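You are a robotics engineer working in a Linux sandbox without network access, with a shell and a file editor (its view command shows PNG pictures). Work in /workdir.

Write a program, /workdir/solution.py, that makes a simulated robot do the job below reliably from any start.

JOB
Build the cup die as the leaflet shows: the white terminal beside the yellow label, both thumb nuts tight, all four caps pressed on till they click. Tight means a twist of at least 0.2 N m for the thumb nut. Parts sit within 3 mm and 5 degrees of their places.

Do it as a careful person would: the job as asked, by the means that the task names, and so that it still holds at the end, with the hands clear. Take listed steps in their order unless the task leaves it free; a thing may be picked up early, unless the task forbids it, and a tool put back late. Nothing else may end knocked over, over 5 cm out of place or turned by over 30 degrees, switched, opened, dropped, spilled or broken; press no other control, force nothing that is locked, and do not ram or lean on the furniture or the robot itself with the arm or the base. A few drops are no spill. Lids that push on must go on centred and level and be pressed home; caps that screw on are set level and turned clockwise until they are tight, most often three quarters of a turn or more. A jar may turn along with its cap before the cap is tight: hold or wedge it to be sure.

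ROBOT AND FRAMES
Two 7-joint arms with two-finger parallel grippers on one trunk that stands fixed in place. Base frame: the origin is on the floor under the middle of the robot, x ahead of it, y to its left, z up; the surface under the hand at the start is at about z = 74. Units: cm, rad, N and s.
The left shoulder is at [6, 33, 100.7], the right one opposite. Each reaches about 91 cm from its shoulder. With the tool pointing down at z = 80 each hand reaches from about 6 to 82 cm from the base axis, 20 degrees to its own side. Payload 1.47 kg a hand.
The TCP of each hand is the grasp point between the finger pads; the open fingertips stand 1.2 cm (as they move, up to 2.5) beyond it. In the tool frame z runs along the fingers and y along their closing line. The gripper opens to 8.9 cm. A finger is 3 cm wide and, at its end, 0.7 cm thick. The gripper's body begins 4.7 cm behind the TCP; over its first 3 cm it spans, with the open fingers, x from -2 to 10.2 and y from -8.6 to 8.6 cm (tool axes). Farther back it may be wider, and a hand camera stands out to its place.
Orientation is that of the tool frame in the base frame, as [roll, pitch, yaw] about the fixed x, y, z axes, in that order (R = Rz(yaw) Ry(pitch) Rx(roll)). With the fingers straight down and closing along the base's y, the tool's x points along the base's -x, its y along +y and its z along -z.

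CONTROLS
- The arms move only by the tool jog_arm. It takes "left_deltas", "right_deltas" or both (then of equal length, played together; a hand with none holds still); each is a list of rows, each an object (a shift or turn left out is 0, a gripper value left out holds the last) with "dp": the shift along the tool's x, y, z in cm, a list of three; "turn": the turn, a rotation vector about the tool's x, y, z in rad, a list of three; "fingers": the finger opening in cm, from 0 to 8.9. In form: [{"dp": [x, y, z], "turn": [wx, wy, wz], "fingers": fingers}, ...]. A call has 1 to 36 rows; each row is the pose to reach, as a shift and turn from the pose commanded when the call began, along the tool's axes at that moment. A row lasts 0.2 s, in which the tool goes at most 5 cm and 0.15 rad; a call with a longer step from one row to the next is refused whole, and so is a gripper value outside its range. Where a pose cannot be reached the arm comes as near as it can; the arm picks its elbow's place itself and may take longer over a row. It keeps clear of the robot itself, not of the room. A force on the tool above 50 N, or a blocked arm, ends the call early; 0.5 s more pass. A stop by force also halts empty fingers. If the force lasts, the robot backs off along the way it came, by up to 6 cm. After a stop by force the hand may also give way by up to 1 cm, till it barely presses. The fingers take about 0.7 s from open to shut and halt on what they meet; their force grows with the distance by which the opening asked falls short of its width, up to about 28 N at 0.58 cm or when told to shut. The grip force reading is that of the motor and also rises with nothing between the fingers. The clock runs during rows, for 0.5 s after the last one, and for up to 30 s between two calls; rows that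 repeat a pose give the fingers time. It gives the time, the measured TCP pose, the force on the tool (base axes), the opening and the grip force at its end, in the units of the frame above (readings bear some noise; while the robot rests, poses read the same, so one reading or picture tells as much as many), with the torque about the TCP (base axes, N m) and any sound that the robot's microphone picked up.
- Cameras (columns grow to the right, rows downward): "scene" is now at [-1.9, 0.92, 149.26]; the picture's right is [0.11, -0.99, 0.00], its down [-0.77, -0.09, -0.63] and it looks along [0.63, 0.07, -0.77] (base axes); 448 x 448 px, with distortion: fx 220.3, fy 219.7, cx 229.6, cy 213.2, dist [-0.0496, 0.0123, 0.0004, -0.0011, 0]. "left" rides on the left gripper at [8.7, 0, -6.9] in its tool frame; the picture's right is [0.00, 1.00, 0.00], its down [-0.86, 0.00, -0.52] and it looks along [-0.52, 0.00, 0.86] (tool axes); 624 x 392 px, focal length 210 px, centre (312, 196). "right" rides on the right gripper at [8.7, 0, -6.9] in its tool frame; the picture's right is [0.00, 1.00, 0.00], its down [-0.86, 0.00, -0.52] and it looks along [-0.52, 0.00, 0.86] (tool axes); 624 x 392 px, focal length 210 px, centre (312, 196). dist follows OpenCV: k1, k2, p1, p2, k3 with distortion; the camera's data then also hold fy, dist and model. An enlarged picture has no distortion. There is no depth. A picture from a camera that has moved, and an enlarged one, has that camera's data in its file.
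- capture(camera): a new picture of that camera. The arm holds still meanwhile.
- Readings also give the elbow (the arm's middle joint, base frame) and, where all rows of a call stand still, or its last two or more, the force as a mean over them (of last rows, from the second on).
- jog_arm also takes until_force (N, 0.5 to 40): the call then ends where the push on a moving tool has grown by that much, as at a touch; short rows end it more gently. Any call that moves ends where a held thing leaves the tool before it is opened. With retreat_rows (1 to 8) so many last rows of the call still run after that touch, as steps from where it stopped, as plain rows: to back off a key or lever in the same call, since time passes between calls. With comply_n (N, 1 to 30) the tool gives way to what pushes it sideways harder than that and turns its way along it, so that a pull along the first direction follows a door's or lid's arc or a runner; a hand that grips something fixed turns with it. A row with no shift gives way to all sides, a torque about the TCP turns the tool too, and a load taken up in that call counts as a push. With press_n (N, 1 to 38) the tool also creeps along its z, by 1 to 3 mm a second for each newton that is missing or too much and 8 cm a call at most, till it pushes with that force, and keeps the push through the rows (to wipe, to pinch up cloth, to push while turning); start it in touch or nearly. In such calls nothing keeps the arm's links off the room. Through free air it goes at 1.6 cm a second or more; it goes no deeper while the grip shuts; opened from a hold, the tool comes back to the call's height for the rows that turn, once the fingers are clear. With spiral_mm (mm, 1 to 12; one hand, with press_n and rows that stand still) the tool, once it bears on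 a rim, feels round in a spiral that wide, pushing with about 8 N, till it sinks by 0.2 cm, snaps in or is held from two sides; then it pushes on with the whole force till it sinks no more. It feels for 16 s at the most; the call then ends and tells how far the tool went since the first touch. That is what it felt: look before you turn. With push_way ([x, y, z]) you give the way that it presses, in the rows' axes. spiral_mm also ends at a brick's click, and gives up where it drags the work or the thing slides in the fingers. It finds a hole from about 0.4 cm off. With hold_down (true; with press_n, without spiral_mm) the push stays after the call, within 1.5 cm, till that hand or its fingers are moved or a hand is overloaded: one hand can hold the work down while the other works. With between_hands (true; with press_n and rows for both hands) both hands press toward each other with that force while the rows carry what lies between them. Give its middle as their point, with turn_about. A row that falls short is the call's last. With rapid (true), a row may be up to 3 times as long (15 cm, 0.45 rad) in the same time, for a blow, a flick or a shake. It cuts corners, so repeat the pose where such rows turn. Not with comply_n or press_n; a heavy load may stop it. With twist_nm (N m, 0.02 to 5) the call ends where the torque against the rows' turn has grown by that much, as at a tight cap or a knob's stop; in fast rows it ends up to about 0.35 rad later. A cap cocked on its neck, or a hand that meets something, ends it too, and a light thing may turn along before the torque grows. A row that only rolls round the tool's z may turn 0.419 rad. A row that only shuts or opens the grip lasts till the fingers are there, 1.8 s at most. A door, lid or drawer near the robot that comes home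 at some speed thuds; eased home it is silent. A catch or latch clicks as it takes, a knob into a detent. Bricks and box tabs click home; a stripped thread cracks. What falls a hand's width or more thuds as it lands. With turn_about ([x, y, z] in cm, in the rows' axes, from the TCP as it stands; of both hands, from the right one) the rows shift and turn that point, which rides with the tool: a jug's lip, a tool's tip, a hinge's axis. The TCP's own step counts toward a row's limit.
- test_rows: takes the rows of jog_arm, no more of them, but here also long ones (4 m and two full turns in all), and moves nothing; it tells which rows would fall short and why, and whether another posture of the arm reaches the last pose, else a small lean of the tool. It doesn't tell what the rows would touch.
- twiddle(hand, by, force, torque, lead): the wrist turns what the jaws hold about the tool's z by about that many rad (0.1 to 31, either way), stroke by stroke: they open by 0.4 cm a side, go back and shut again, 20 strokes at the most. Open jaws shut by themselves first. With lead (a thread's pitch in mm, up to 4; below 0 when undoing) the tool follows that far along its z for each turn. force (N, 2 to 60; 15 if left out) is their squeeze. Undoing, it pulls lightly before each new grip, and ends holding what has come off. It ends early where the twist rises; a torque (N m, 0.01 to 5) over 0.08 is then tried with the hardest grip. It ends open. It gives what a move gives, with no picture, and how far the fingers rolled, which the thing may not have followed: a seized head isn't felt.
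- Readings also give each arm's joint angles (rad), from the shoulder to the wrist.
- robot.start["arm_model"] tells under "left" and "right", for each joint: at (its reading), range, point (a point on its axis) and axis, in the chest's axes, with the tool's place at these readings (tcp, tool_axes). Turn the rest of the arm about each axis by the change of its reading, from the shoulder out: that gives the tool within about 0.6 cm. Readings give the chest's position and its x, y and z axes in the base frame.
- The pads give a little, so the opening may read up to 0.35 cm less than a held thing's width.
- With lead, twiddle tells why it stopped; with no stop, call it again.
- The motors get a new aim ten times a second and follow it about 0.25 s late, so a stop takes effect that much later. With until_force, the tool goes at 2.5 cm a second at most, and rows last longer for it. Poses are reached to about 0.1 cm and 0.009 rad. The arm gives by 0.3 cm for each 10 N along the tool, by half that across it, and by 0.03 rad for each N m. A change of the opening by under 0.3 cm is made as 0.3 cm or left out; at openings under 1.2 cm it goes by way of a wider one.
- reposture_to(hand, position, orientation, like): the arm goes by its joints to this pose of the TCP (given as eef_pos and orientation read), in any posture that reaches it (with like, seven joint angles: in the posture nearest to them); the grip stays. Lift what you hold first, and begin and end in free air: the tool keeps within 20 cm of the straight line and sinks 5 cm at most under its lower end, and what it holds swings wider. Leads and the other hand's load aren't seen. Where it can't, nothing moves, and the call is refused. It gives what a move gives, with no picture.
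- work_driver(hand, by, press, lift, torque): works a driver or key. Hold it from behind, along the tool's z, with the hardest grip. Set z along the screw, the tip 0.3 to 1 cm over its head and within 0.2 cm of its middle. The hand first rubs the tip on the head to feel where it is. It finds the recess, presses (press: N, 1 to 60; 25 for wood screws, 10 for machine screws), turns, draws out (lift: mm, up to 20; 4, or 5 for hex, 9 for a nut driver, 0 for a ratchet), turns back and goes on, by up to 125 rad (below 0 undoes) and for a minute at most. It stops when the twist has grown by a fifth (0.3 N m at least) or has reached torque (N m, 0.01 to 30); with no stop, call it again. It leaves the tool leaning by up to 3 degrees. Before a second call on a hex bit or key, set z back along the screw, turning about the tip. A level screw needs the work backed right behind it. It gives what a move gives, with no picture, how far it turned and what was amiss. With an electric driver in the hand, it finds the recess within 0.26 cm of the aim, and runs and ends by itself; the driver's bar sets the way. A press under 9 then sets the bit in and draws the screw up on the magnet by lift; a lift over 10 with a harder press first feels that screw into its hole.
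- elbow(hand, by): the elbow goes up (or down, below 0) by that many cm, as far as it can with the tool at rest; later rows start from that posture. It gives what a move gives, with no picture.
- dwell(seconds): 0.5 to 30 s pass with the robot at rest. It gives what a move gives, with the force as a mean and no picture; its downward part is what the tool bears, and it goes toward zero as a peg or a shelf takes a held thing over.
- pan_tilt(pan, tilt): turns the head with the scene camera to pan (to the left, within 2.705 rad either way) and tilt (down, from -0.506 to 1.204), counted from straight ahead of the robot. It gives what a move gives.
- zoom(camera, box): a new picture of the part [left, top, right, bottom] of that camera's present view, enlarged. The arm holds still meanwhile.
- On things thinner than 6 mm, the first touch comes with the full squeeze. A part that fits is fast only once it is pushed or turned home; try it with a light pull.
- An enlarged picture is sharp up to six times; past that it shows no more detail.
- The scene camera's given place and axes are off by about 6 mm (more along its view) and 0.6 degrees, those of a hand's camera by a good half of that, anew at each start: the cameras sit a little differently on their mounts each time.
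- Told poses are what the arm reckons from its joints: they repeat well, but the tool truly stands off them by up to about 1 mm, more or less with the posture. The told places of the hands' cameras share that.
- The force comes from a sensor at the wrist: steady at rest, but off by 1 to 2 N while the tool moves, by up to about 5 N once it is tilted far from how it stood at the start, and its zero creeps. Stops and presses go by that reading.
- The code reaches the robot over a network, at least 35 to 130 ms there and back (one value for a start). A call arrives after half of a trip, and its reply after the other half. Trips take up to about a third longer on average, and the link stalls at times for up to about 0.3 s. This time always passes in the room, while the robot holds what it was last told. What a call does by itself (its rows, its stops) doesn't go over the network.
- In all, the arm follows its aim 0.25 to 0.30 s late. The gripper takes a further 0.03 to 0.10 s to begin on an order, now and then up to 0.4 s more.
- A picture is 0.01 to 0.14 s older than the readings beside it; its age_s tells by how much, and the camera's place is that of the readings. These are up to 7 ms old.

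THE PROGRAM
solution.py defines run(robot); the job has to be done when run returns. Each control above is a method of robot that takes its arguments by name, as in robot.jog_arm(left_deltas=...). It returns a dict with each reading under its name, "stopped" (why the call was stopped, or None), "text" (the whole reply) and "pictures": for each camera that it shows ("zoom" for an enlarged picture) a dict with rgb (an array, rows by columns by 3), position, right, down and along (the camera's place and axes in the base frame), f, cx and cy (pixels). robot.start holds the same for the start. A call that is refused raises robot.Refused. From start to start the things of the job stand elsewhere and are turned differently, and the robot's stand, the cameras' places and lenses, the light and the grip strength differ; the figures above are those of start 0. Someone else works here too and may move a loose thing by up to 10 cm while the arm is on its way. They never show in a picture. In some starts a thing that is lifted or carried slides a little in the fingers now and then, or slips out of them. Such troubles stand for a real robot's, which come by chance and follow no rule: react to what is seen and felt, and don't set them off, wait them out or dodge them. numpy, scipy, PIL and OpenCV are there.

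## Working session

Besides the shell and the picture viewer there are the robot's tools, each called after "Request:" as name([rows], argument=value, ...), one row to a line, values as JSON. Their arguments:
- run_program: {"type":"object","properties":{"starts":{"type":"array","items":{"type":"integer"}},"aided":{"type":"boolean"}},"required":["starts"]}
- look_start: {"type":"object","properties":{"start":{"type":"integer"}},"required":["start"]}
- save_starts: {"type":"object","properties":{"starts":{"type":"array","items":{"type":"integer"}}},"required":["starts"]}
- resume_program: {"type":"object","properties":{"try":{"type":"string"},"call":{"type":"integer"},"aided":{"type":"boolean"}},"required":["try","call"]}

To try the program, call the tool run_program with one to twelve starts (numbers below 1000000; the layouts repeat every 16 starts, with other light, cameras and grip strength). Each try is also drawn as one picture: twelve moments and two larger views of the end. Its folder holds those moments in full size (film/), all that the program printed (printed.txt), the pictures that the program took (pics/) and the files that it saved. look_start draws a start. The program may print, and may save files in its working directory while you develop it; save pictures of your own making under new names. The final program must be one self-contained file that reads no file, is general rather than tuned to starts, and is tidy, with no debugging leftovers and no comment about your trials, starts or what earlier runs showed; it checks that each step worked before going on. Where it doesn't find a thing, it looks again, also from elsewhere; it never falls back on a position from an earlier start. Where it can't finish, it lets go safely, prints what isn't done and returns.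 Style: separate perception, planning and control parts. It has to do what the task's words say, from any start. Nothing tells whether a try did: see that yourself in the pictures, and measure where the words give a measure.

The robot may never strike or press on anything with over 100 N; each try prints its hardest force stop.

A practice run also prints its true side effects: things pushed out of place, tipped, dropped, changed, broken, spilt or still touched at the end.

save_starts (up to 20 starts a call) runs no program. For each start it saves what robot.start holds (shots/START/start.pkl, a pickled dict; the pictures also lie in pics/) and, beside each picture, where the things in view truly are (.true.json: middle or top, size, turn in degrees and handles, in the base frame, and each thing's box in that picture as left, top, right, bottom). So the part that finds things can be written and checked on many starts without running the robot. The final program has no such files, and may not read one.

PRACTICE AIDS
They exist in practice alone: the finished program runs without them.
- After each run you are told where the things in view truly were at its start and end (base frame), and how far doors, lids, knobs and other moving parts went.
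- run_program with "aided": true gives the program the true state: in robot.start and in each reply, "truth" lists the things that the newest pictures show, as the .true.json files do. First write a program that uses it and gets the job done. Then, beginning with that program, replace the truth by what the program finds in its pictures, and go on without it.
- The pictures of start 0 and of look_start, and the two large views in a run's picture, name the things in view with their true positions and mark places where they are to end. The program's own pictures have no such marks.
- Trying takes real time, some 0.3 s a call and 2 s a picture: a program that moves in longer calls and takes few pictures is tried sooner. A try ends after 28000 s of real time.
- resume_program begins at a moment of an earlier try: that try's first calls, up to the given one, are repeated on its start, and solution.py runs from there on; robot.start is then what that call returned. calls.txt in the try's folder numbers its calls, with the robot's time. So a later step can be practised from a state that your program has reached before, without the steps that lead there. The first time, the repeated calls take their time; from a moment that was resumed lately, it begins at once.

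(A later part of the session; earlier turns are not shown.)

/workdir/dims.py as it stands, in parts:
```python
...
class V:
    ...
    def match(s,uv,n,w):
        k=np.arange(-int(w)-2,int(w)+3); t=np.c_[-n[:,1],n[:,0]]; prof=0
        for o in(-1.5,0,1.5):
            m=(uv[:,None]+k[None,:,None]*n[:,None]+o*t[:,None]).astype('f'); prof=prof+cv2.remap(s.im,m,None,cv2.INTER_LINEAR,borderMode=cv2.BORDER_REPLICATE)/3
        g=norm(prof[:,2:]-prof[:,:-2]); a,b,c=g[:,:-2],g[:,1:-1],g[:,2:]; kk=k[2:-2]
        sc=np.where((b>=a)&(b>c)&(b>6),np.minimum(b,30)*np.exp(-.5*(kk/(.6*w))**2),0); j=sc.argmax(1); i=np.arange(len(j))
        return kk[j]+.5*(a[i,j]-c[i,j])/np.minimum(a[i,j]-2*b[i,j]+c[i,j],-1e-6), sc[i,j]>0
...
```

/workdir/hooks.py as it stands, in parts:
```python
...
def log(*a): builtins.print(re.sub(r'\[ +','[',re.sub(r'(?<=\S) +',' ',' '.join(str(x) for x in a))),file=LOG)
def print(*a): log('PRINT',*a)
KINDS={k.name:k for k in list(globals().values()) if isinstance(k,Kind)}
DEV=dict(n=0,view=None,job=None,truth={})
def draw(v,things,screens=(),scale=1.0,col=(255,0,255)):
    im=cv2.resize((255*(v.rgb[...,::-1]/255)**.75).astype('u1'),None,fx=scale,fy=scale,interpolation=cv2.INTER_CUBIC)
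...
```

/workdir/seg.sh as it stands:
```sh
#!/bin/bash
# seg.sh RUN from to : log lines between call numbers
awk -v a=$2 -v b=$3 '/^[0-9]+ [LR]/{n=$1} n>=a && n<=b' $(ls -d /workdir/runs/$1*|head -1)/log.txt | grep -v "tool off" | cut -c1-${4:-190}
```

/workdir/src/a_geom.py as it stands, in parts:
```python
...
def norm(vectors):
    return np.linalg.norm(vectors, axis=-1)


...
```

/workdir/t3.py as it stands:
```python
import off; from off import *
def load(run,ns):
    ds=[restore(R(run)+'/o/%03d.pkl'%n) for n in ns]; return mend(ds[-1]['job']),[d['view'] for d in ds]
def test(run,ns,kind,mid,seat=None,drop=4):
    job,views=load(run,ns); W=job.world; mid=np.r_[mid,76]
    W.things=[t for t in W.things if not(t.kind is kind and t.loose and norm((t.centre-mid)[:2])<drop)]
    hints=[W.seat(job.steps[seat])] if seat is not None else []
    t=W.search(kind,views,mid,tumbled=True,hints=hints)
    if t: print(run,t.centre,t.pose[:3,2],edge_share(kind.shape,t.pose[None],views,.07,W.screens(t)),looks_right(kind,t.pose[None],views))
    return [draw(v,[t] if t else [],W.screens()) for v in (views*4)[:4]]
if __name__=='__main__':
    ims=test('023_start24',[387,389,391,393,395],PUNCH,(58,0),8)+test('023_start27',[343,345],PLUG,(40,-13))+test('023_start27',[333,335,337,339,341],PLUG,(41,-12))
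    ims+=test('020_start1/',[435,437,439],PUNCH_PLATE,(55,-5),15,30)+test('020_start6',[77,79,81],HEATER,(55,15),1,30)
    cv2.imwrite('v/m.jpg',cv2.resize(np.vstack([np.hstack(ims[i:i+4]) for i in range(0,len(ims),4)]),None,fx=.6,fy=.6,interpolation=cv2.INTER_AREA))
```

```bash
cd /workdir && ./seg.sh 026_start49 425 452; echo ------; ./seg.sh 026_start63 318 345
```

```text
425 R 16r until_=3 p[58.62 10.6 89.67] F[0.5 0. -1.6] w1.60 STOP 4: touch
PRINT gap 2.40 [0.4 0.1 -0.2 0. 0.06 0. ]
426 R 20r p[58.97 10.81 89.62] F[-0.4 -0.4 -0.2] w1.56
427 R 14r until_=3 p[58.95 10.75 88.69] F[0.8 -0.6 -2.3] w1.56 STOP 7: touch
PRINT gap 1.42 [0.7 -0.5 -0.9 -0.08 -0.04 0. ]
428 R 20r p[58.97 10.79 88.69] F[-2.6 -3.4 0.5] w1.56
429 R 10r until_=3 p[58.96 10.8 88.68] F[-0.1 -0.8 -0.2] w1.56 STOP 3: touch
PRINT gap 1.41 [-0.2 -0.7 1.2 -0.05 -0.01 0. ]
430 R 4r p[58.97 10.79 88.68] F[-3.5 -4. 5.8] w1.56
431 R 3r p[58.94 10.75 88.65] F[-0.5 -2. 6.9] w1.56
432 R 3r p[58.94 10.71 88.61] F[-1.3 -1.4 8.9] w1.56
433 R 2r p[58.91 10.7 88.56] F[-0.6 -1.1 9.6] w1.56
434 R 2r p[58.89 10.69 88.54] F[-0.9 -1.4 11.4] w1.56
435 R 4r p[58.91 10.7 88.53] F[-0.3 -0.6 0.1] w1.56
436 R 10r until_=3 p[58.92 10.69 88.53] F[0. -0.1 0.1] w1.56 STOP 3: touch
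PRINT gap 1.26 [-0.1 0. 1.5 -0.06 -0.01 0.01]
437 R 20r p[58.93 10.75 88.52] F[-3.1 -3.2 3.2] w1.56
438 R 9r until_=3 p[58.93 10.73 88.51] F[-2.3 -1.7 1.8] w1.56 STOP 4: touch
PRINT gap 1.24 [-2.4 -1.6 3.2 -0.15 -0.03 0.02]
439 R 4r p[58.93 10.76 88.51] F[-4.1 -4.1 7.2] w1.56
440 R 3r p[58.92 10.7 88.48] F[-2.1 -1.6 8.8] w1.56
441 R 3r p[58.87 10.7 88.38] F[-4.4 -4. 10.5] w1.56
442 R 3r p[58.87 10.67 88.36] F[-1.9 -1.8 11.5] w1.56
443 R 2r p[58.88 10.65 88.35] F[-2.4 -1.1 12. ] w1.56
444 R 4r p[58.89 10.7 88.35] F[-2.8 -2.7 0.7] w1.56
445 R 9r until_=3 p[58.89 10.68 88.31] F[-2.6 -1.6 1.2] w1.56 STOP 3: touch
PRINT gap 1.04 [-2.7 -1.5 2.6 -0.1 -0.09 0.01]
446 R 20r p[58.88 10.63 88.2 ] F[-2.4 -0.2 1.6] w1.56
447 R 8r until_=3 p[58.87 10.64 88.18] F[-0.7 0. -0.2] w1.56 STOP 3: touch
PRINT gap 0.91 [-0.8 0.1 1.2 -0.02 -0.02 0. ]
448 R 20r p[58.78 10.51 88.04] F[0.5 0.5 -1.6] w1.56
=== MISHAP left guide pillar: the guide pillar doesn't go in (checkpoint 448, real 2940s)
PRINT left guide pillar: the guide pillar doesn't go in
449 R 4r until_=15 p[58.79 10.5 89.07] F[0.1 0.1 -1.7] w1.56
   plan_put p[44.21 10.18 84.43] head -135 tilt -0 c2.0 1.5s
450 R 16r p[44.23 10.32 86.46] F[0.3 0. -1.7] w1.56
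451 R 13r until_=4 p[44.26 10.35 84.04] F[0.6 0. -0.4] w1.56 STOP 11: touch
452 R 1r f2.4 p[44.26 10.35 84.04] F[0.3 -0.3 0.2] w2.40
------
318 R 29r p[58.53 15.45 91.96] F[0.6 0.1 -1.9] w1.61
   held 0.73 d[-0.25 0.06 0.13] turn[-0.2 -0.6 -0. ]
   locate[sight_die] die share 0.56 d[-0.02 -0.06 -0. ] turn[-0. -0. 0.3]
   locate[sight_seat] die base share 0.66 d[0.01 -0.05 -0. ] turn[-0. 0. 0.]
320 R 4r p[58.48 15.56 90.35] F[0.3 -0.2 -1.5] w1.61
   held 0.79 d[0.12 -0.01 -0.08] turn[-0.1 0. -0. ]
322 R 20r until_=3 p[58.49 15.49 89.55] F[0.5 -0.4 -0.2] w1.61 STOP 8: touch
PRINT gap 2.57 [0.2 -0.2 1.3 0.11 0. 0.02]
323 R 20r p[58.49 15.45 89.55] F[0.2 -0.2 2.7] w1.55
324 R 15r until_=3 p[58.48 15.44 89.55] F[0.5 0.1 1. ] w1.55 STOP 4: touch
PRINT gap 2.57 [0.2 0.3 2.5 0.03 -0.05 -0.01]
325 R 4r p[58.49 15.45 89.55] F[-0.8 -1.3 5.3] w1.55
326 R 3r p[58.46 15.43 89.52] F[-1. -1.1 8.1] w1.55
327 R 3r p[58.39 15.39 89.53] F[0. -0.7 9.5] w1.55
328 R 2r p[58.37 15.37 89.53] F[-0.2 0.2 11.5] w1.55
329 R 4r p[58.37 15.38 89.53] F[0.6 -0.1 0.6] w1.55
330 R 16r until_=3 p[58.37 15.38 89.53] F[0.4 -0.2 0.3] w1.55 STOP 4: touch
PRINT gap 2.55 [0.1 0. 1.8 0.04 -0.07 -0.01]
331 R 4r p[58.36 15.38 89.53] F[-0.5 -1.7 5.2] w1.55
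332 R 4r p[58.31 15.34 89.51] F[0.1 -1.3 8.8] w1.55
333 R 4r p[58.27 15.31 89.5 ] F[-0.7 -1.3 13. ] w1.55
334 R 3r p[58.18 15.26 89.49] F[0. -0.5 15.3] w1.55
335 R 2r p[58.14 15.24 89.49] F[-0.3 -0.8 16.5] w1.55
336 R 5r p[58.1 15.24 89.49] F[0.7 -0.4 0. ] w1.55
337 R 16r until_=3 p[58.11 15.28 89.5 ] F[0.6 0. 0.1] w1.55 STOP 4: touch
PRINT gap 2.52 [0.3 0.2 1.6 0.08 -0.04 0.01]
=== MISHAP left guide pillar: the guide pillar doesn't go in (checkpoint 337, real 2166s)
PRINT left guide pillar: the guide pillar doesn't go in
338 R 4r until_=15 p[58.1 15.22 90.44] F[0.4 -0.2 -1.5] w1.55
   plan_put p[43.86 15.87 84.13] head -135 tilt 10 c2.7 1.4s
339 R 16r p[43.95 15.94 86.18] F[0. -0.1 -2.3] w1.55
340 R 13r until_=4 p[44.01 15.98 83.75] F[0.5 0. -0.3] w1.55 STOP 12: touch
341 R 1r f2.4 p[44.01 15.97 83.75] F[0.3 -0.1 -0.1] w2.39
342 R 27r f8.9 p[36.56 16.44 102.88] F[0.6 -0.5 0. ] w8.87 j3=0.9
344 R 14r f8.9 p[48.09 8.26 99.51] F[0.1 -0.6 0.1] w8.87 j3=1.0
```

```bash
cd /workdir && ./seg.sh 026_start51 485 535; echo ------; ./seg.sh 026_start58 160 200
```

```text
486 R 27r p[53.81 10.46 94.35] F[-0.4 0.2 -0.5] w3.08
   held 0.91 d[-0.02 -0. 0.04] turn[-0. -1. 0.]
   locate[sight_die] die share 0.64 d[-0.04 -0.01 0. ] turn[0. 0. 0.4]
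   locate[sight_seat] guide pillar share 0.85 d[-0.05 -0.05 -0. ] turn[-0.2 0.2 -0. ]
488 R 4r p[53.51 10.46 92.67] F[-0.2 0.1 -0.3] w3.08
   held 0.84 d[-0.01 0. 0.03] turn[-0. -1. 0.]
490 R 23r until_=3 p[53.59 10.42 88.18] F[-0.4 0.2 -0.1] w3.08
491 R 22r until_=3 p[53.58 10.41 84.66] F[-0.2 0. 0.2] w3.08 STOP 21: touch
PRINT gap 0.38 [0. -0.1 0.5 -0.01 -0.02 0. ]
492 R 20r p[53.53 10.36 84.66] F[-0.2 -0.2 2.8] w3.08
493 R 4r until_=3 p[53.52 10.34 84.67] F[0.1 0.4 0.9] w3.08 STOP 3: touch
PRINT gap 0.39 [0.3 0.3 1.2 0.03 -0.02 0. ]
494 R 3r p[53.54 10.35 84.66] F[-1.8 -0.7 5.9] w3.08
495 R 3r p[53.53 10.34 84.66] F[-1.8 -1.6 9.7] w3.08
496 R 3r p[53.53 10.33 84.65] F[0.4 0.9 9.8] w3.08
497 R 2r p[53.51 10.32 84.66] F[1.1 0.5 11.9] w3.08
498 R 4r p[53.51 10.34 84.67] F[0.2 0.9 0.9] w3.08
499 R 5r until_=3 p[53.51 10.34 84.67] F[0. 0.4 0.8] w3.08 STOP 3: touch
PRINT gap 0.39 [0.2 0.3 1.1 0.01 0.01 0. ]
500 R 3r p[53.52 10.32 84.66] F[-1.6 0. 5.7] w3.08
501 R 4r p[53.52 10.3 84.65] F[-0.8 0.4 10.1] w3.08
502 R 3r p[53.52 10.3 84.65] F[-0.3 0.4 13.5] w3.08
503 R 3r p[53.5 10.29 84.65] F[0.4 0.8 15.8] w3.08
504 R 2r p[53.51 10.3 84.65] F[-0.2 -0.2 18.8] w3.08
505 R 5r p[53.52 10.32 84.66] F[0.8 2.8 0. ] w3.08
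506 R 5r until_=3 p[53.51 10.32 84.66] F[-0.1 0.9 0.5] w3.08 STOP 3: touch
PRINT gap 0.38 [0.1 0.8 0.8 0.04 -0.01 0. ]
=== MISHAP left rubber spring: the rubber spring doesn't go in (checkpoint 506, real 2661s)
PRINT left rubber spring: the rubber spring doesn't go in
507 R 4r until_=15 p[53.49 10.31 85.64] F[0.4 2.4 -1.4] w3.08
   plan_put p[37.98 8. 78.45] head -120 tilt -0 c3.5 2.1s
   plan_put p[37.89 7.83 78.57] head -120 tilt 5 c4.0 1.5s
   plan_put p[38.08 8.16 78.57] head -120 tilt -5 c4.0 1.4s
   plan_put p[38.09 7.62 78.66] head -75 tilt 10 c4.6 1.7s
   plan_put p[38.17 8.33 78.66] head -120 tilt -10 c4.6 1.5s
   plan_put p[38.14 7.45 78.71] head -75 tilt 15 c5.2 1.5s
   plan_put p[38.27 8.49 78.71] head -120 tilt -15 c5.1 1.8s
508 R 29r p[38. 7.99 80.46] F[-0.1 0.2 -0.3] w3.08
509 R 13r until_=4 p[38.07 8.01 78.86] F[-0.5 -0.1 0.2] w3.08 STOP 8: touch
510 R 1r f4.0 p[38.07 8.01 78.86] F[-0.4 -0.1 -0.1] w4.01
511 R 25r f8.9 p[30.41 8.51 102.82] F[-0.1 -0.1 -0.1] w8.83 j3=0.9
513 R 14r f8.9 p[42.08 0.18 99.26] F[-0.4 -0.4 0. ] w8.83
515 R 14r f8.9 p[38.38 8.48 104.88] F[-0.3 -0.3 0. ] w8.83 j3=0.8
517 R 13r f8.9 p[31.65 9.52 97.02] F[0.1 -0.1 0.1] w8.83 j3=0.8
519 R 13r f8.9 p[40.25 0.76 102.84] F[-0.4 0. 0. ] w8.83
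   locate[sight_die] die share 0.68 d[0.07 0.07 0. ] turn[0. 0. 0.5]
   refine punch cap merit 0.49 at [57.84 -26.7 75.99] lean 0.0
   review missing [] 4s
=== left rubber spring (checkpoint 520, real 2746s)
   plan_pick right cost 1.1 direct True p[38.1 7.91 78.43] head -135 tilt 0 hold [-0. 0. 4.46] 2.5s
521 R 20r f8.9 p[38.04 7.9 85.02] F[-0.2 0. 0. ] w8.83
   refine rubber spring merit 0.99 at [38.05 7.89 76.28] lean 0.1
523 R 5r f4.6 p[38.04 7.98 81.58] F[-0.1 0.2 0. ] w4.56
   refine rubber spring merit 0.96 at [38.06 7.9 76.28] lean 0.0
525 R 3r p[38.05 8.01 81.49] F[-0.1 0.2 -0.1] w4.56
526 R 8r until_=5 p[38.08 8.02 78.42] F[-0.1 0. -0.1] w4.56
527 R 1r f0.0 p[38.08 8.02 78.44] F[-0.3 -0.1 0.1] w3.19
   held 0.94 d[-0.16 0.01 0.22] turn[-0.2 0.7 -0. ]
   plan_put p[53.53 10.47 84.19] head -120 tilt 0 c1.0 0.1s
529 R 22r p[53.57 10.55 94.48] F[-0.2 0. -0.2] w3.15
   held 0.90 d[0.04 -0. -0.03] turn[0.1 -1.3 0. ]
   locate[sight_die] die share 0.72 d[-0.05 -0.06 0. ] turn[0. 0. -0.3]
   locate[sight_seat] guide pillar share 0.83 d[-0.03 -0.04 -0. ] turn[-0.4 0.7 -0. ]
531 R 4r p[53.6 10.49 92.62] F[-0.3 0.3 -0.3] w3.15
   held 0.86 d[0.05 -0. -0.04] turn[0.1 -1.3 0. ]
533 R 23r until_=3 p[53.59 10.49 88.17] F[0. 0.1 -0.2] w3.15
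534 R 22r until_=3 p[53.58 10.48 84.22] F[-0.2 -0.2 0.5] w3.15 STOP 22: touch
PRINT gap -0.03 [0.1 -0.5 0.8 0.05 0.02 -0.01]
535 R 1r f4.0 p[53.58 10.48 84.22] F[-0.1 0.1 0. ] w3.95
------
160 L 2r p[53.54 -9.23 82. ] F[0.8 0.9 30.6] w0.00
161 L 7r p[53.45 -9.23 82.01] F[0.7 0.2 0.4] w0.00
PRINT pressed -0.07949546184056544 False
162 L 4r p[53.54 -9.2 84.1 ] F[0.8 0.4 -0.4] w0.00
   locate[sight_die] die share 0.88 d[-0.06 -0.02 0. ] turn[-0. 0. -0.1]
   locate[sight_part] ejector plug share 0.97 d[-0.04 -0.01 -0.05] turn[-0.1 0.1 -0. ]
   part [0.01 -0.04 -0.05]
=== right ejector plug (checkpoint 163, real 811s)
   plan_pick None 0.3s
   plan_pick right cost 0.3 direct True p[57.36 -41.87 79.1 ] head 165 tilt 0 hold [0. 0. 3.85] 1.0s
   plan_pick right cost 7.4 direct False p[56.92 -41.9 78.21] head -180 tilt 0 hold [0.8 0. 2.89] 0.2s
164 L 10r p[47.2 -3.58 100.15] F[0.4 -0.3 0.2] w0.00 j3=0.8
165 L repostu p[30.13 51.91 104.09] F[0.5 0.5 0.1] w0.00
166 R 15r f8.9 p[56.97 -42.02 83.43] F[0. -0.2 0.1] w8.88
   refine pillar cap merit 0.98 at [57.52 -42.09 76.02] lean 0.3
168 R 5r f3.9 p[56.68 -41.95 79.93] F[0. -0.2 0.3] w3.92
   refine pillar cap merit 0.96 at [57.52 -42.07 76.02] lean 0.4
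170 R 3r p[56.7 -42.11 79.7 ] F[0. -0.2 0.3] w3.92
171 R 5r until_=5 p[56.69 -42.08 78.06] F[-0.1 -0.2 0.3] w3.92
172 R 1r f0.0 p[56.68 -42.09 78.05] F[-0.1 -0.2 0.5] w2.48
   held 0.89 d[0. 0. -0.] turn[-0.1 0.2 -0. ]
   plan_put p[49.17 -33.93 78.13] head 180 tilt -0 c1.6 1.8s
174 R 13r p[49.16 -33.91 80.18] F[-0.1 -0.3 0.1] w2.48
175 R 9r until_=4 p[49.26 -33.83 78.91] F[-0.2 0.1 0.7] w2.48 STOP 8: touch
176 R 1r f3.3 p[49.23 -33.85 78.89] F[-0.1 -0.2 0.3] w3.32
   plan_pick right cost 0.0 direct True p[57.36 -41.87 79.1 ] head -180 tilt 0 hold [0. 0. 3.85] 1.1s
177 R 13r f8.9 p[57.2 -41.87 83.82] F[0.1 -0.2 0.4] w8.84
   refine ejector plug merit 0.00 at [57.37 -41.88 76.32] lean 0.0
179 R 22r f8.9 p[56.82 -40.64 90.89] F[0. -0.3 0. ] w8.84
181 R 15r f8.9 p[53.37 -47.42 86. ] F[-0.7 -0.2 0.5] w8.84
183 R 15r f8.9 p[55.13 -41.47 91.75] F[-0.1 -0.4 0.2] w8.84
185 R 16r f8.9 p[55.46 -35.08 82.47] F[0.6 -0.3 -0.1] w8.84
187 R 17r f8.9 p[56.38 -42.77 90.95] F[-0.2 -0.2 0.1] w8.84
   search ejector plug [57.5 -47.73 75.95] lean 7 30.5s
   scrutinise ejector plug True 51s
   plan_pick None 0.3s
   plan_pick right cost 0.3 direct True p[57.64 -47.39 78.77] head 173 tilt -2 hold [-0. -0. 3.85] 0.8s
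   plan_pick None 0.1s
   plan_drag [57.5 -47.73 77.03] [-2.83 2.83 0. ]
189 R 1r f0.0 p[56.38 -42.77 90.93] F[-0.2 -0.2 0.1] w0.00
190 R 9r p[57.16 -47.59 81.69] F[-0.1 -0.2 0.3] w0.00
191 R 10r until_=3 p[57.18 -47.59 79.35] F[-0.1 -0.1 0.4] w0.00 STOP 10: touch
192 R 15r press_=5 p[54.48 -44.83 79.33] F[1.3 -2.1 5.6] w0.00
=== MISHAP right ejector plug: the ejector plug lay where it couldn't be grasped (checkpoint 192, real 942s)
PRINT right ejector plug: the ejector plug lay where it couldn't be grasped
193 R 4r until_=15 p[54.3 -44.67 79.96] F[-0.1 -0.2 -0.1] w0.00
194 R 20r p[53.92 -42.11 88.47] F[0.1 -0.3 -0.1] w0.00
195 R 20r f8.9 p[53.57 -39.25 102.97] F[-0.1 -0.2 0. ] w8.88
197 R 14r f8.9 p[50.31 -52.99 99.5 ] F[-0.8 -0.4 0.3] w8.88
199 R 14r f8.9 p[56.57 -46.42 104.96] F[-0.2 -0.3 0. ] w8.88
```

```bash
cd /workdir && ./seg.sh 026_start58 20 135 | grep -v '^[0-9]* [LR] [0-9]*r f8.9' | head -90; ./seg.sh 026_start58 200 235 | grep -v '^[0-9]* [LR] [0-9]*r f8.9'
```

```text
   search die base None 0.8s
   search die base None 0.9s
   search die base None 0.7s
   search die base [53.48 -11.63 78.86] lean 1 0.8s
   calibrate 0.89 [53.52 -12.02 76.75] [0.22 -0.05 -0.05]
   calibrate 0.89 [53.52 -12.02 76.71] [0.2 -0.04 0. ]
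41 R repostu p[30.03 -52.01 104.02] F[-0.1 -0.1 0. ] w8.88
   calibrate 0.87 [53.55 -11.96 76.91] [-0.23 0.3 0.12]
   calibrate 0.87 [53.55 -11.96 76.92] [-0.22 0.3 0.12]
   search punch plate [74.5 -11.98 75.92] lean 1 8.7s
   search heater plate [59.4 16.05 75.92] lean 1 16.2s
   search insulating plate [45.37 23. 75.47] lean 17 11.6s
   search cavity block [73.79 17.94 76.42] lean 1 18.3s
   search rubber spring [66.05 -33.5 77.62] lean 0 6.5s
   search rubber spring [82.95 -44.94 75.72] lean 90 7.1s
   search draw ring [65.5 -16.48 75.82] lean 0 6.7s
   search draw ring [65.54 -24.67 75.81] lean 0 4.4s
   search cup punch [40.36 4.82 77.67] lean 0 11.9s
   search cup punch [49.29 6.68 78.87] lean 0 6.1s
   search thumb nut [49.62 -42.47 76.12] lean 0 2.4s
   search thumb nut [49.61 -48.42 76.12] lean 0 1.5s
   search pillar cap [57.56 -41.99 76.13] lean 0 2.6s
   search pillar cap [57.55 -47.98 76.13] lean 0 1.6s
   search ejector plug [42.44 -16. 75.12] lean 0 1.7s
   search ejector plug [57.59 -41.64 76.32] lean 0 1.4s
   search punch cap [57.57 -36.52 76.13] lean 0 3.7s
   search punch cap [57.56 -31.52 76.13] lean 0 9.0s
   search pillar holder [73.53 -34.45 76.68] lean 0 2.5s
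   locate[search_holders] guide pillar share 0.88 d[0.04 0.02 -0.04] turn[0.2 0. 0. ]
   search guide pillar [73.55 -34.46 80.65] lean 1 3.6s
   search pillar holder [73.45 -41.39 76.82] lean 0 2.0s
   locate[search_holders] guide pillar share 0.87 d[0.12 -0.11 -0.07] turn[0.1 -0.3 0. ]
   search guide pillar [73.56 -41.49 80.75] lean 0 3.0s
=== insulating plate (checkpoint 51, real 275s)
   plan_pick right cost 1.0 direct True p[44.84 23.75 77.43] head -94 tilt 1 hold [-0.75 0. 2.43] 3.3s
52 L repostu p[29.95 51.97 104.05] F[0.5 -0.1 0.5] w8.88
   refine insulating plate merit 0.93 at [45.28 22.81 75.45] lean 16.8
55 R 5r f6.6 p[44.36 23.65 78.58] F[-0.4 -0.4 0.2] w6.60
   refine insulating plate merit 0.95 at [45.32 22.9 75.33] lean 17.3
57 R 3r p[44.42 23.75 78.48] F[-0.4 -0.5 0.2] w6.60
58 R 4r until_=5 p[44.82 23.69 77.39] F[-0.3 -0.2 0.3] w6.60
59 R 1r f0.0 p[44.77 23.7 77.36] F[-0.8 -0.7 0.3] w5.20
   held 0.96 d[-0. 0. 0.01] turn[-0.1 -0.1 -0. ]
   plan_put p[53.46 -11.16 79.38] head -90 tilt 0 c0.1 0.1s
61 R 31r p[44.82 -11.18 87.31] F[-0.2 -0.3 -1.1] w5.20 j3=1.4
   held 0.95 d[0.01 -0. 0.02] turn[0. -0.1 0. ]
   locate[sight_die] die share 0.85 d[-0.1 -0.07 -0. ] turn[0. 0. -0.6]
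   locate[sight_seat] die base share 0.85 d[-0. -0. -0.] turn[0. 0. -0.]
63 R 8r p[53.31 -11.19 85.53] F[-0.2 -0.3 -1.1] w5.20 j3=1.1
   held 0.92 d[0. -0.01 0.03] turn[-0. -0.4 -0.1]
65 R 28r until_=3 p[53.37 -11.19 84.92] F[0.4 0.1 0.3] w5.20 j3=1.0 STOP 9: touch
PRINT gap 5.49 [0.6 0.4 1.4 -0.13 0. -0.03]
66 R 20r p[53.38 -11.09 84.77] F[3.5 0.8 -1.2] w5.20 j3=1.0
67 R 25r until_=3 p[53.41 -11.1 84.3 ] F[1.4 -0.6 -1.4] w5.20 j3=1.0 STOP 7: touch
PRINT gap 4.87 [1.6 -0.3 -0.3 0.02 0. 0.03]
68 R 20r p[53.4 -11.19 84.25] F[2.9 0.7 -1.1] w5.20 j3=1.0
69 R 22r until_=3 p[53.39 -11.26 83.96] F[1. -0.3 -1.3] w5.20 j3=1.0 STOP 5: touch
PRINT gap 4.53 [1.2 0. -0.2 -0.01 0. 0.07]
70 R 20r p[53.4 -11.09 83.82] F[0.2 -0.7 -0.7] w5.20 j3=1.0
71 R 21r until_=3 p[53.44 -11.11 83.06] F[0.1 -0.9 0.3] w5.20 j3=1.0 STOP 9: touch
PRINT gap 3.63 [0.3 -0.6 1.4 0.12 0.03 -0.01]
72 R 20r p[53.45 -11.22 82.94] F[-0.1 -0.2 -0.9] w5.20 j3=1.0
73 R 33r until_=3 p[53.5 -11.21 79.29] F[-0.3 -0.2 -0.1] w5.20 j3=0.9 STOP 33: touch
PRINT gap -0.14 [-0.1 0.1 1. 0.05 0.02 0.01]
74 R 1r f6.0 p[53.5 -11.22 79.3 ] F[-0.2 -0.1 0.1] w5.92 j3=0.9
75 R 8r p[53.43 -11.24 86.82] F[-0.1 -0.2 -0.2] w5.92 j3=1.0
   locate[sight_die] die share 0.71 d[0.15 0.07 0. ] turn[0. 0. -0.1]
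   locate[sight_part] insulating plate share 0.89 d[-0.04 -0.13 -0.22] turn[-0.3 0. 0. ]
   part [0.13 -0.04 -0.22]
=== heater plate (checkpoint 76, real 415s)
   plan_pick left cost 3.0 direct True p[59.99 18.7 77.78] head -90 tilt -1 hold [-2.63 0. 2.48] 1.1s
77 R 10r p[53.43 -11.23 100.23] F[-0.2 -0.3 -0.1] w5.92 j3=1.2
78 R repostu p[29.96 -52.03 104.14] F[0. -0.3 0.2] w5.92
   refine heater plate merit 0.91 at [59.53 16.04 75.92] lean 0.0
81 L 5r f6.6 p[60.03 18.67 79.25] F[0.4 -0.3 0.6] w6.60
   refine heater plate merit 0.92 at [59.52 16.01 75.78] lean 0.6
83 L 3r p[60.12 18.7 79.06] F[0.5 0.1 0.1] w6.60
84 L 4r until_=5 p[60.14 18.68 77.64] F[0.2 0.1 0.2] w6.60
85 L 1r f0.0 p[60.11 18.69 77.65] F[0.1 0.2 0.2] w5.20
   held 0.89 d[0. 0. 0.04] turn[0.1 0.4 -0. ]
   plan_put p[53.55 -9.3 80.24] head -90 tilt -0 c0.3 0.2s
87 L 23r p[61.99 -9.41 87.2 ] F[0.3 0. -3. ] w5.20
   held 0.85 d[-0.01 -0. 0.02] turn[0. -0.1 -0. ]
   locate[sight_die] die share 0.83 d[0.01 -0.02 -0. ] turn[-0. -0. 0.5]
   locate[sight_seat] die base share 0.81 d[-0.02 -0.01 -0. ] turn[-0. -0. -0.1]
89 L 8r p[53.51 -9.39 85.51] F[0.3 0. -2.7] w5.20
   held 0.87 d[-0.02 -0. 0.04] turn[0.1 0.1 -0. ]
91 L 25r until_=3 p[53.51 -9.35 82.63] F[0.4 0. -2.6] w5.20
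92 L 24r until_=3 p[53.49 -9.35 80.06] F[0.5 -0.1 -1.7] w5.20 STOP 24: touch
PRINT gap -0.12 [0.2 -0.1 1. -0.05 0.07 -0.02]
   locate[sight_die] die share 0.66 d[0.06 0.01 -0. ] turn[0. 0. -0.2]
   refine pillar cap merit 0.00 at [57.65 -48.18 76.13] lean 0.0
   review missing ['pillar cap', 'ejector plug'] 15s
   search pillar cap [54.62 -45.09 76.13] lean 0 16.0s
205 R 19r p[52.2 -47.31 87.3 ] F[-0.4 -0.2 -0.2] w8.88
   search pillar cap [54.59 -45.1 76.13] lean 0 24.9s
   scrutinise pillar cap True 63s
   search ejector plug [49.59 -37.3 76.31] lean 0 28.9s
216 R 20r p[51.05 -40.8 87.71] F[0. -0.2 0. ] w8.88
   search ejector plug [49.54 -37.3 76.32] lean 0 37.6s
   scrutinise ejector plug True 77s
=== right ejector plug (checkpoint 226, real 1165s)
   plan_pick right cost 1.1 direct True p[49.55 -37.3 79.17] head 80 tilt 0 hold [-0. -0. 3.85] 0.6s
   refine ejector plug merit 0.99 at [49.46 -37.32 76.32] lean 0.1
229 R 5r f3.2 p[49.46 -37.32 80.36] F[-0.2 0. -0.2] w3.20 j3=2.0
   refine ejector plug merit 0.99 at [49.47 -37.32 76.32] lean 0.1
231 R 3r p[49.45 -37.33 80.29] F[-0.1 -0.1 -0.1] w3.20 j3=2.0
232 R 4r until_=5 p[49.41 -37.35 79.24] F[-0.2 0.1 -0.2] w3.20 j3=2.1
233 R 1r f0.0 p[49.41 -37.34 79.24] F[-0.3 0.1 -0.1] w1.76 j3=2.1
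   held 0.96 d[-0.19 -0. 0.24] turn[0.2 0.6 0. ]
   plan_put p[53.65 -14.99 81.61] head 90 tilt 0 c0.1 0.1s
235 R 25r p[53.5 -14.93 84.99] F[-0.3 -0.1 -0.3] w1.76 j3=2.0
   held 0.96 d[0. -0. -0.] turn[0.1 -0.1 -0. ]
   locate[sight_die] die share 0.72 d[-0.14 -0.17 0. ] turn[-0. 0. 0.1]
   locate[sight_seat] heater plate share 0.82 d[0.02 0.1 -0. ] turn[0. 0. -0.2]
```

```bash
cd /workdir && ./seg.sh 026_start49 385 426 | grep -v '^[0-9]* [LR] [0-9]*r f8.9'; echo -----; ./seg.sh 026_start63 305 319;  echo -----; ./seg.sh 026_start51 476 487
```

```text
   locate[sight_die] die share 0.61 d[-0.07 0.02 -0. ] turn[0. 0. 0.1]
   review missing ['guide pillar'] 3s
   locate[search_holders] guide pillar share 0.00 d[0. 0. 0.] turn[0. 0. 0.]
   search guide pillar [65.47 4.19 80.59] lean 0 51.5s
387 R 19r p[62.64 2.56 93.06] F[0. 0.1 -0.2] w8.88
   locate[search_holders] guide pillar share 0.00 d[0. 0. 0.] turn[0. 0. 0.]
   search guide pillar [65.46 4.18 80.66] lean 0 49.2s
   scrutinise guide pillar True 89s
=== left guide pillar (checkpoint 397, real 2659s)
   plan_pick right cost 0.3 direct True p[65.44 4.17 85.16] head -147 tilt 0 hold [0. 0. 10.] 1.9s
   refine guide pillar merit 0.91 at [65.43 4.17 80.65] lean 0.1
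400 R 5r f3.0 p[65.44 4.27 89.16] F[0.1 0.4 0.2] w2.96
   refine guide pillar merit 0.89 at [65.41 4.19 80.66] lean 0.3
402 R 3r p[65.44 4.25 89.09] F[0.1 0.4 0.4] w2.96
403 R 9r until_=5 p[65.47 4.18 85.23] F[0.2 0.3 -0.1] w2.96
404 R 1r f0.0 p[65.47 4.19 85.24] F[0.3 0.4 0. ] w1.60
   held 0.77 d[-0.1 -0. 0.12] turn[0.1 0.1 0. ]
   plan_put p[58.52 10.33 86.88] head -150 tilt 0 c0.0 0.1s
406 R 14r p[58.58 10.46 91.96] F[-0.3 -0.2 -1.4] w1.60
   held 0.78 d[-0.33 0.01 0.34] turn[0. 1. 0.]
   locate[sight_die] die share 0.64 d[-0.01 0.11 -0. ] turn[0. 0. -0.2]
   locate[sight_seat] die base share 0.55 d[0.02 -0. -0. ] turn[0. -0. 0.1]
408 R 3r p[58.95 10.73 90.73] F[0.1 -0.1 -1.4] w1.60
   held 0.71 d[-0.07 -0.01 0.12] turn[-0.2 0.5 0. ]
410 R 21r until_=3 p[59.01 10.75 89.83] F[-0.3 0.1 0.5] w1.60 STOP 8: touch
PRINT gap 2.56 [-0.4 0.2 1.9 0. -0.04 0. ]
411 R 20r p[58.83 10.74 89.85] F[0.8 -0.2 3. ] w1.60
412 R 15r until_=3 p[58.83 10.74 89.85] F[0.8 0.1 1.1] w1.60 STOP 3: touch
PRINT gap 2.58 [0.7 0.2 2.5 -0.03 -0.04 -0.01]
413 R 4r p[58.84 10.74 89.85] F[-0.7 -1. 6.1] w1.60
414 R 3r p[58.81 10.7 89.83] F[0. 0.2 9. ] w1.60
415 R 2r p[58.78 10.68 89.83] F[0.6 0.1 9.6] w1.60
416 R 2r p[58.77 10.68 89.83] F[0. -0.3 12. ] w1.60
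417 R 4r p[58.79 10.73 89.83] F[0.7 0.4 0.9] w1.60
418 R 16r until_=3 p[58.79 10.73 89.83] F[0.3 0.5 0.4] w1.60 STOP 4: touch
PRINT gap 2.56 [0.2 0.6 1.8 -0.05 -0.04 0. ]
419 R 4r p[58.8 10.73 89.83] F[-1. -0.8 5.6] w1.60
420 R 4r p[58.73 10.64 89.83] F[0.2 0. 9.5] w1.60
421 R 4r p[58.72 10.6 89.83] F[-0.1 -0.4 13.4] w1.60
422 R 3r p[58.68 10.59 89.82] F[0.3 -0.5 15.4] w1.60
423 R 2r p[58.67 10.55 89.81] F[-0.2 -0.6 17.9] w1.60
424 R 5r p[58.64 10.62 89.91] F[0.2 0.2 -1.5] w1.60
425 R 16r until_=3 p[58.62 10.6 89.67] F[0.5 0. -1.6] w1.60 STOP 4: touch
PRINT gap 2.40 [0.4 0.1 -0.2 0. 0.06 0. ]
426 R 20r p[58.97 10.81 89.62] F[-0.4 -0.4 -0.2] w1.56
-----
305 R 20r p[58.5 0.15 84.32] F[-1.9 -1.4 -0.3] w4.84
306 R 7r until_=3 p[58.5 0.15 83.39] F[-0.3 -1.1 0.9] w4.84
PRINT gap -0.21 [-0.3 -1.1 1.6 0.07 0.03 0.01]
307 R 1r f5.8 p[58.49 0.13 83.27] F[0.1 0.4 0.1] w5.77
308 R 6r p[58.48 0.16 88.57] F[0.4 0. 0. ] w5.77
   locate[sight_die] die share 0.72 d[0.05 0.17 -0. ] turn[0. -0. -0.3]
   locate[sight_part] draw ring share 0.92 d[-0.07 -0.1 -0.19] turn[0.6 0. 0. ]
   part [0.1 -0.07 -0.19]
=== left guide pillar (checkpoint 309, real 2060s)
   plan_pick right cost 0.8 direct True p[78.19 -19.4 85.1 ] head -165 tilt 8 hold [-1.11 0. 9.92] 1.3s
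310 R 19r f8.9 p[78.18 -19.44 92.71] F[0.6 0. 0. ] w8.87
   refine guide pillar merit 0.93 at [78.3 -19.39 80.57] lean 0.8
312 R 5r f3.0 p[78.17 -19.49 89.11] F[0.4 -0.3 -0.2] w2.94
   refine guide pillar merit 0.93 at [78.22 -19.45 80.51] lean 1.2
314 R 3r p[78.17 -19.43 88.89] F[0.1 -0.6 0.3] w2.94
315 R 9r until_=5 p[78.17 -19.43 84.95] F[0.5 -0.8 0.2] w2.94
316 R 1r f0.0 p[78.17 -19.42 84.98] F[0.7 -1. 0.6] w1.61
   held 0.65 d[0.12 -0.02 0.02] turn[0. 1.4 0. ]
   plan_put p[58.32 15.43 86.76] head -150 tilt 8 c0.3 0.1s
318 R 29r p[58.53 15.45 91.96] F[0.6 0.1 -1.9] w1.61
   held 0.73 d[-0.25 0.06 0.13] turn[-0.2 -0.6 -0. ]
   locate[sight_die] die share 0.56 d[-0.02 -0.06 -0. ] turn[-0. -0. 0.3]
   locate[sight_seat] die base share 0.66 d[0.01 -0.05 -0. ] turn[-0. 0. 0.]
-----
476 R 6r p[53.69 -14.31 92.34] F[-0.3 0. -0.2] w2.39
   locate[sight_die] die share 0.79 d[0. 0.02 -0. ] turn[0. -0. -0.1]
   locate[sight_part] guide pillar share 0.90 d[-0.08 -0.09 -0.15] turn[0.2 0. 0. ]
   part [0.07 -0.08 -0.15]
=== left rubber spring (checkpoint 477, real 2530s)
   plan_pick right cost 1.0 direct True p[66.14 -23.51 79.63] head -165 tilt 0 hold [-0. 0. 4.46] 2.0s
478 R 14r f8.9 p[66.12 -23.45 86.21] F[-0.4 0. -0.1] w8.87
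   refine rubber spring merit 0.98 at [66. -23.59 77.48] lean 0.0
480 R 5r f4.6 p[66.02 -23.48 82.81] F[-0.2 0. 0.1] w4.64
   refine rubber spring merit 0.95 at [65.97 -23.58 77.48] lean 0.0
482 R 3r p[66.05 -23.53 82.65] F[-0.2 0.1 0.2] w4.64
483 R 8r until_=5 p[65.99 -23.5 79.68] F[-0.3 0.3 0.2] w4.64
484 R 1r f0.0 p[66. -23.51 79.71] F[-0.3 0.2 0.4] w3.08
   held 0.91 d[-0.15 0.02 0.17] turn[-0.2 0.4 -0. ]
   plan_put p[53.7 10.37 84.25] head -120 tilt 0 c1.1 0.1s
486 R 27r p[53.81 10.46 94.35] F[-0.4 0.2 -0.5] w3.08
   held 0.91 d[-0.02 -0. 0.04] turn[-0. -1. 0.]
   locate[sight_die] die share 0.64 d[-0.04 -0.01 0. ] turn[0. 0. 0.4]
   locate[sight_seat] guide pillar share 0.85 d[-0.05 -0.05 -0. ] turn[-0.2 0.2 -0. ]
```

```bash
cd /workdir && cat > t18.py <<'E'
import re,glob,sys,collections,numpy as np
S=collections.defaultdict(list)
for r in sorted(glob.glob('/workdir/runs/%s*'%sys.argv[1])):
    step=None;n=0
    for l in open(r+'/log.txt'):
        m=re.match(r'(\d+) [LR]',l)
        if m: n=int(m[1])
        m=re.match(r'=== (?!MISHAP)(?:left |right )?(.*) \(check',l)
        if m: step=m[1]
        m=re.match(r' +locate\[(sight_\w+)\] .* share ([\d.]+) d\[(.*?)\]',l)
        if m: S[m[1],step].append((float(m[2]),*np.abs(np.array(m[3].split(),float)),r[-2:],n))
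        m=re.match(r' +held ([\d.]+) d\[(.*?)\]',l)
        if m: S['held',step].append((float(m[1]),*np.abs(np.array(m[2].split(),float)),r[-2:],n))
for k in sorted(S,key=lambda k:k[0]):
    a=np.array([x[:4] for x in S[k]]); d=np.linalg.norm(a[:,1:],axis=1)
    print('%-11s %-17s n=%3d share min %.2f p10 %.2f med %.2f | d med %.2f p90 %.2f max %.2f'%(*k,len(a),a[:,0].min(),np.percentile(a[:,0],10),np.median(a[:,0]),np.median(d),np.percentile(d,90),d.max()),S[k][d.argmax()][-2:],S[k][a[:,0].argmin()][-2:])
E
python t18.py 026; cat t15.py
```

```text
held        insulating plate  n= 24 share min 0.89 p10 0.90 med 0.94 | d med 0.04 p90 0.07 max 0.13 ('61', 59) ('61', 63)
held        heater plate      n= 24 share min 0.85 p10 0.87 med 0.91 | d med 0.02 p90 0.10 max 0.15 ('61', 78) ('58', 87)
held        ejector plug      n= 51 share min 0.89 p10 0.95 med 0.97 | d med 0.05 p90 0.24 max 0.31 ('49', 141) ('58', 172)
held        cavity block      n= 28 share min 0.81 p10 0.83 med 0.92 | d med 0.03 p90 0.10 max 0.16 ('59', 234) ('59', 234)
held        thumb nut         n= 49 share min 0.92 p10 0.93 med 0.97 | d med 0.11 p90 0.20 max 0.31 ('63', 183) ('49', 241)
held        cup punch         n= 48 share min 0.79 p10 0.83 med 0.87 | d med 0.05 p90 0.10 max 0.36 ('59', 315) ('51', 373)
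held        draw ring         n= 49 share min 0.80 p10 0.87 med 0.92 | d med 0.04 p90 0.20 max 0.59 ('60', 346) ('49', 318)
held        guide pillar      n= 56 share min 0.65 p10 0.73 med 0.81 | d med 0.12 p90 0.22 max 0.49 ('51', 437) ('63', 316)
held        rubber spring     n= 54 share min 0.84 p10 0.87 med 0.91 | d med 0.06 p90 0.22 max 0.53 ('60', 412) ('51', 488)
held        punch plate       n= 28 share min 0.71 p10 0.89 med 0.94 | d med 0.04 p90 0.15 max 0.45 ('63', 460) ('63', 460)
held        pillar cap        n= 64 share min 0.69 p10 0.78 med 0.90 | d med 0.07 p90 0.16 max 0.20 ('63', 489) ('59', 494)
held        punch cap         n= 55 share min 0.53 p10 0.73 med 0.87 | d med 0.06 p90 0.16 max 0.35 ('63', 570) ('59', 620)
sight_die   insulating plate  n= 16 share min 0.70 p10 0.71 med 0.74 | d med 0.10 p90 0.14 max 0.17 ('54', 68) ('61', 68)
sight_die   heater plate      n= 16 share min 0.68 p10 0.72 med 0.77 | d med 0.11 p90 0.16 max 0.21 ('61', 80) ('58', 94)
sight_die   ejector plug      n= 52 share min 0.56 p10 0.72 med 0.84 | d med 0.07 p90 0.21 max 0.34 ('60', 169) ('58', 248)
sight_die   cavity block      n= 20 share min 0.68 p10 0.72 med 0.75 | d med 0.09 p90 0.27 max 0.36 ('60', 217) ('60', 217)
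sight_die   thumb nut         n= 49 share min 0.56 p10 0.71 med 0.84 | d med 0.04 p90 0.14 max 0.37 ('60', 262) ('63', 193)
sight_die   cup punch         n= 32 share min 0.77 p10 0.80 med 0.84 | d med 0.04 p90 0.12 max 0.33 ('60', 314) ('58', 369)
sight_die   draw ring         n= 33 share min 0.62 p10 0.73 med 0.81 | d med 0.03 p90 0.13 max 0.40 ('60', 364) ('49', 330)
sight_die   guide pillar      n= 37 share min 0.55 p10 0.61 med 0.72 | d med 0.06 p90 0.17 max 0.26 ('63', 361) ('63', 350)
sight_die   rubber spring     n= 34 share min 0.50 p10 0.53 med 0.72 | d med 0.07 p90 0.16 max 0.26 ('60', 414) ('49', 544)
sight_die   punch plate       n= 16 share min 0.39 p10 0.45 med 0.58 | d med 0.09 p90 0.22 max 0.26 ('58', 502) ('49', 578)
sight_die   pillar cap        n= 64 share min 0.36 p10 0.40 med 0.66 | d med 0.08 p90 0.22 max 0.26 ('60', 528) ('58', 529)
sight_die   punch cap         n= 56 share min 0.33 p10 0.58 med 0.80 | d med 0.07 p90 0.28 max 0.61 ('59', 598) ('59', 587)
sight_die   None              n=  1 share min 0.69 p10 0.69 med 0.69 | d med 0.15 p90 0.15 max 0.15 ('60', 79) ('60', 79)
sight_part  insulating plate  n=  8 share min 0.78 p10 0.84 med 0.88 | d med 0.15 p90 0.23 max 0.26 ('58', 75) ('54', 68)
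sight_part  heater plate      n=  8 share min 0.81 p10 0.81 med 0.87 | d med 0.07 p90 0.08 max 0.10 ('49', 101) ('49', 101)
sight_part  ejector plug      n= 32 share min 0.83 p10 0.89 med 0.96 | d med 0.10 p90 0.18 max 0.20 ('49', 161) ('59', 186)
sight_part  cavity block      n=  8 share min 0.84 p10 0.85 med 0.87 | d med 0.10 p90 0.15 max 0.16 ('58', 283) ('54', 178)
sight_part  thumb nut         n= 32 share min 0.89 p10 0.91 med 0.95 | d med 0.11 p90 0.16 max 0.17 ('63', 202) ('49', 231)
sight_part  cup punch         n= 16 share min 0.84 p10 0.84 med 0.86 | d med 0.12 p90 0.15 max 0.23 ('58', 369) ('51', 377)
sight_part  draw ring         n= 16 share min 0.92 p10 0.93 med 0.95 | d med 0.16 p90 0.22 max 0.23 ('63', 308) ('49', 365)
sight_part  guide pillar      n= 16 share min 0.81 p10 0.82 med 0.90 | d med 0.20 p90 0.27 max 0.29 ('60', 404) ('63', 397)
sight_part  rubber spring     n= 16 share min 0.88 p10 0.92 med 0.94 | d med 0.27 p90 0.39 max 0.45 ('63', 450) ('49', 534)
sight_part  punch plate       n=  8 share min 0.80 p10 0.81 med 0.90 | d med 0.13 p90 0.18 max 0.21 ('58', 502) ('58', 502)
sight_part  pillar cap        n= 32 share min 0.68 p10 0.75 med 0.89 | d med 0.14 p90 0.21 max 0.30 ('58', 529) ('59', 498)
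sight_part  punch cap         n= 34 share min 0.64 p10 0.77 med 0.88 | d med 0.10 p90 0.20 max 0.37 ('61', 537) ('49', 861)
sight_seat  insulating plate  n=  8 share min 0.76 p10 0.80 med 0.84 | d med 0.00 p90 0.00 max 0.00 ('49', 60) ('49', 60)
sight_seat  heater plate      n=  8 share min 0.74 p10 0.78 med 0.83 | d med 0.02 p90 0.04 max 0.05 ('61', 80) ('49', 83)
sight_seat  ejector plug      n= 16 share min 0.80 p10 0.81 med 0.92 | d med 0.02 p90 0.07 max 0.10 ('58', 235) ('49', 143)
sight_seat  cavity block      n=  8 share min 0.55 p10 0.63 med 0.74 | d med 0.05 p90 0.09 max 0.11 ('61', 186) ('59', 236)
sight_seat  thumb nut         n= 16 share min 0.52 p10 0.55 med 0.69 | d med 0.03 p90 0.09 max 0.13 ('59', 261) ('60', 287)
sight_seat  cup punch         n= 16 share min 0.84 p10 0.89 med 0.93 | d med 0.02 p90 0.05 max 0.08 ('58', 363) ('58', 347)
sight_seat  draw ring         n= 16 share min 0.71 p10 0.79 med 0.84 | d med 0.04 p90 0.06 max 0.09 ('59', 368) ('49', 302)
sight_seat  guide pillar      n= 18 share min 0.55 p10 0.58 med 0.68 | d med 0.06 p90 0.14 max 0.19 ('60', 396) ('49', 406)
sight_seat  rubber spring     n= 17 share min 0.73 p10 0.81 med 0.85 | d med 0.09 p90 0.11 max 0.27 ('63', 407) ('63', 435)
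sight_seat  punch plate       n=  8 share min 0.11 p10 0.12 med 0.16 | d med 0.06 p90 0.13 max 0.23 ('60', 482) ('49', 572)
sight_seat  pillar cap        n= 16 share min 0.72 p10 0.77 med 0.88 | d med 0.04 p90 0.10 max 0.13 ('49', 821) ('63', 491)
sight_seat  punch cap         n= 17 share min 0.22 p10 0.35 med 0.40 | d med 0.06 p90 0.09 max 0.25 ('61', 515) ('59', 575)
from t3 import *
off.LOG=open('/dev/null','w')
def survey_data(run):
    ns=sorted(int(os.path.basename(f)[:-4]) for f in glob.glob(R(run)+'/o/*.pkl'))[:12]
    ds=[restore(R(run)+'/o/%03d.pkl'%n) for n in ns]
    job=restore(sorted(glob.glob(R(run)+'/ck/*.pkl'),key=lambda f:int(os.path.basename(f)[:-4]))[0])
    for d in ds: d['view'].lens=[h for h in job.hands if h.side==d['hand'].side][0].lens
    return job,[d['view'] for d in ds]
RUNS=[r[5:]+'/' for r in sorted(glob.glob('runs/*')) if os.path.exists(r+'/o/003.pkl') and os.path.exists(r+'/o/026.pkl')]
if __name__=='__main__':
  print(RUNS)
  for run in RUNS:
    try: job,views=survey_data(run)
    except Exception as e: print(run,repr(e)); continue
    W=job.world; W.area=np.array([(24.,-60),(90,60)]); W.phantoms=[]
    W.things=[t for t in W.things if t.kind not in(HOLDER,PILLAR,NUT,PILLAR_CAP,PLUG,PUNCH_CAP)]
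    out=[]
    for i in range(3):
        h=W.search(HOLDER,views,least=0.1)
        if h is None: break
        s=edge_share(HOLDER.shape,h.pose[None],views,.07,W.screens(h))[0]
        f,ps=locate(Thing(PILLAR,h.pose),views,(0.1, 0.1, 0.1, 0.015, 0.015, 0.01),W.screens())
        out.append('%s s%.2f l%.2f p%.2f'%(h.centre[:2].round(1),s,looks_right(HOLDER,h.pose[None],views)[0],ps))
    print(run,' | '.join(out))
```

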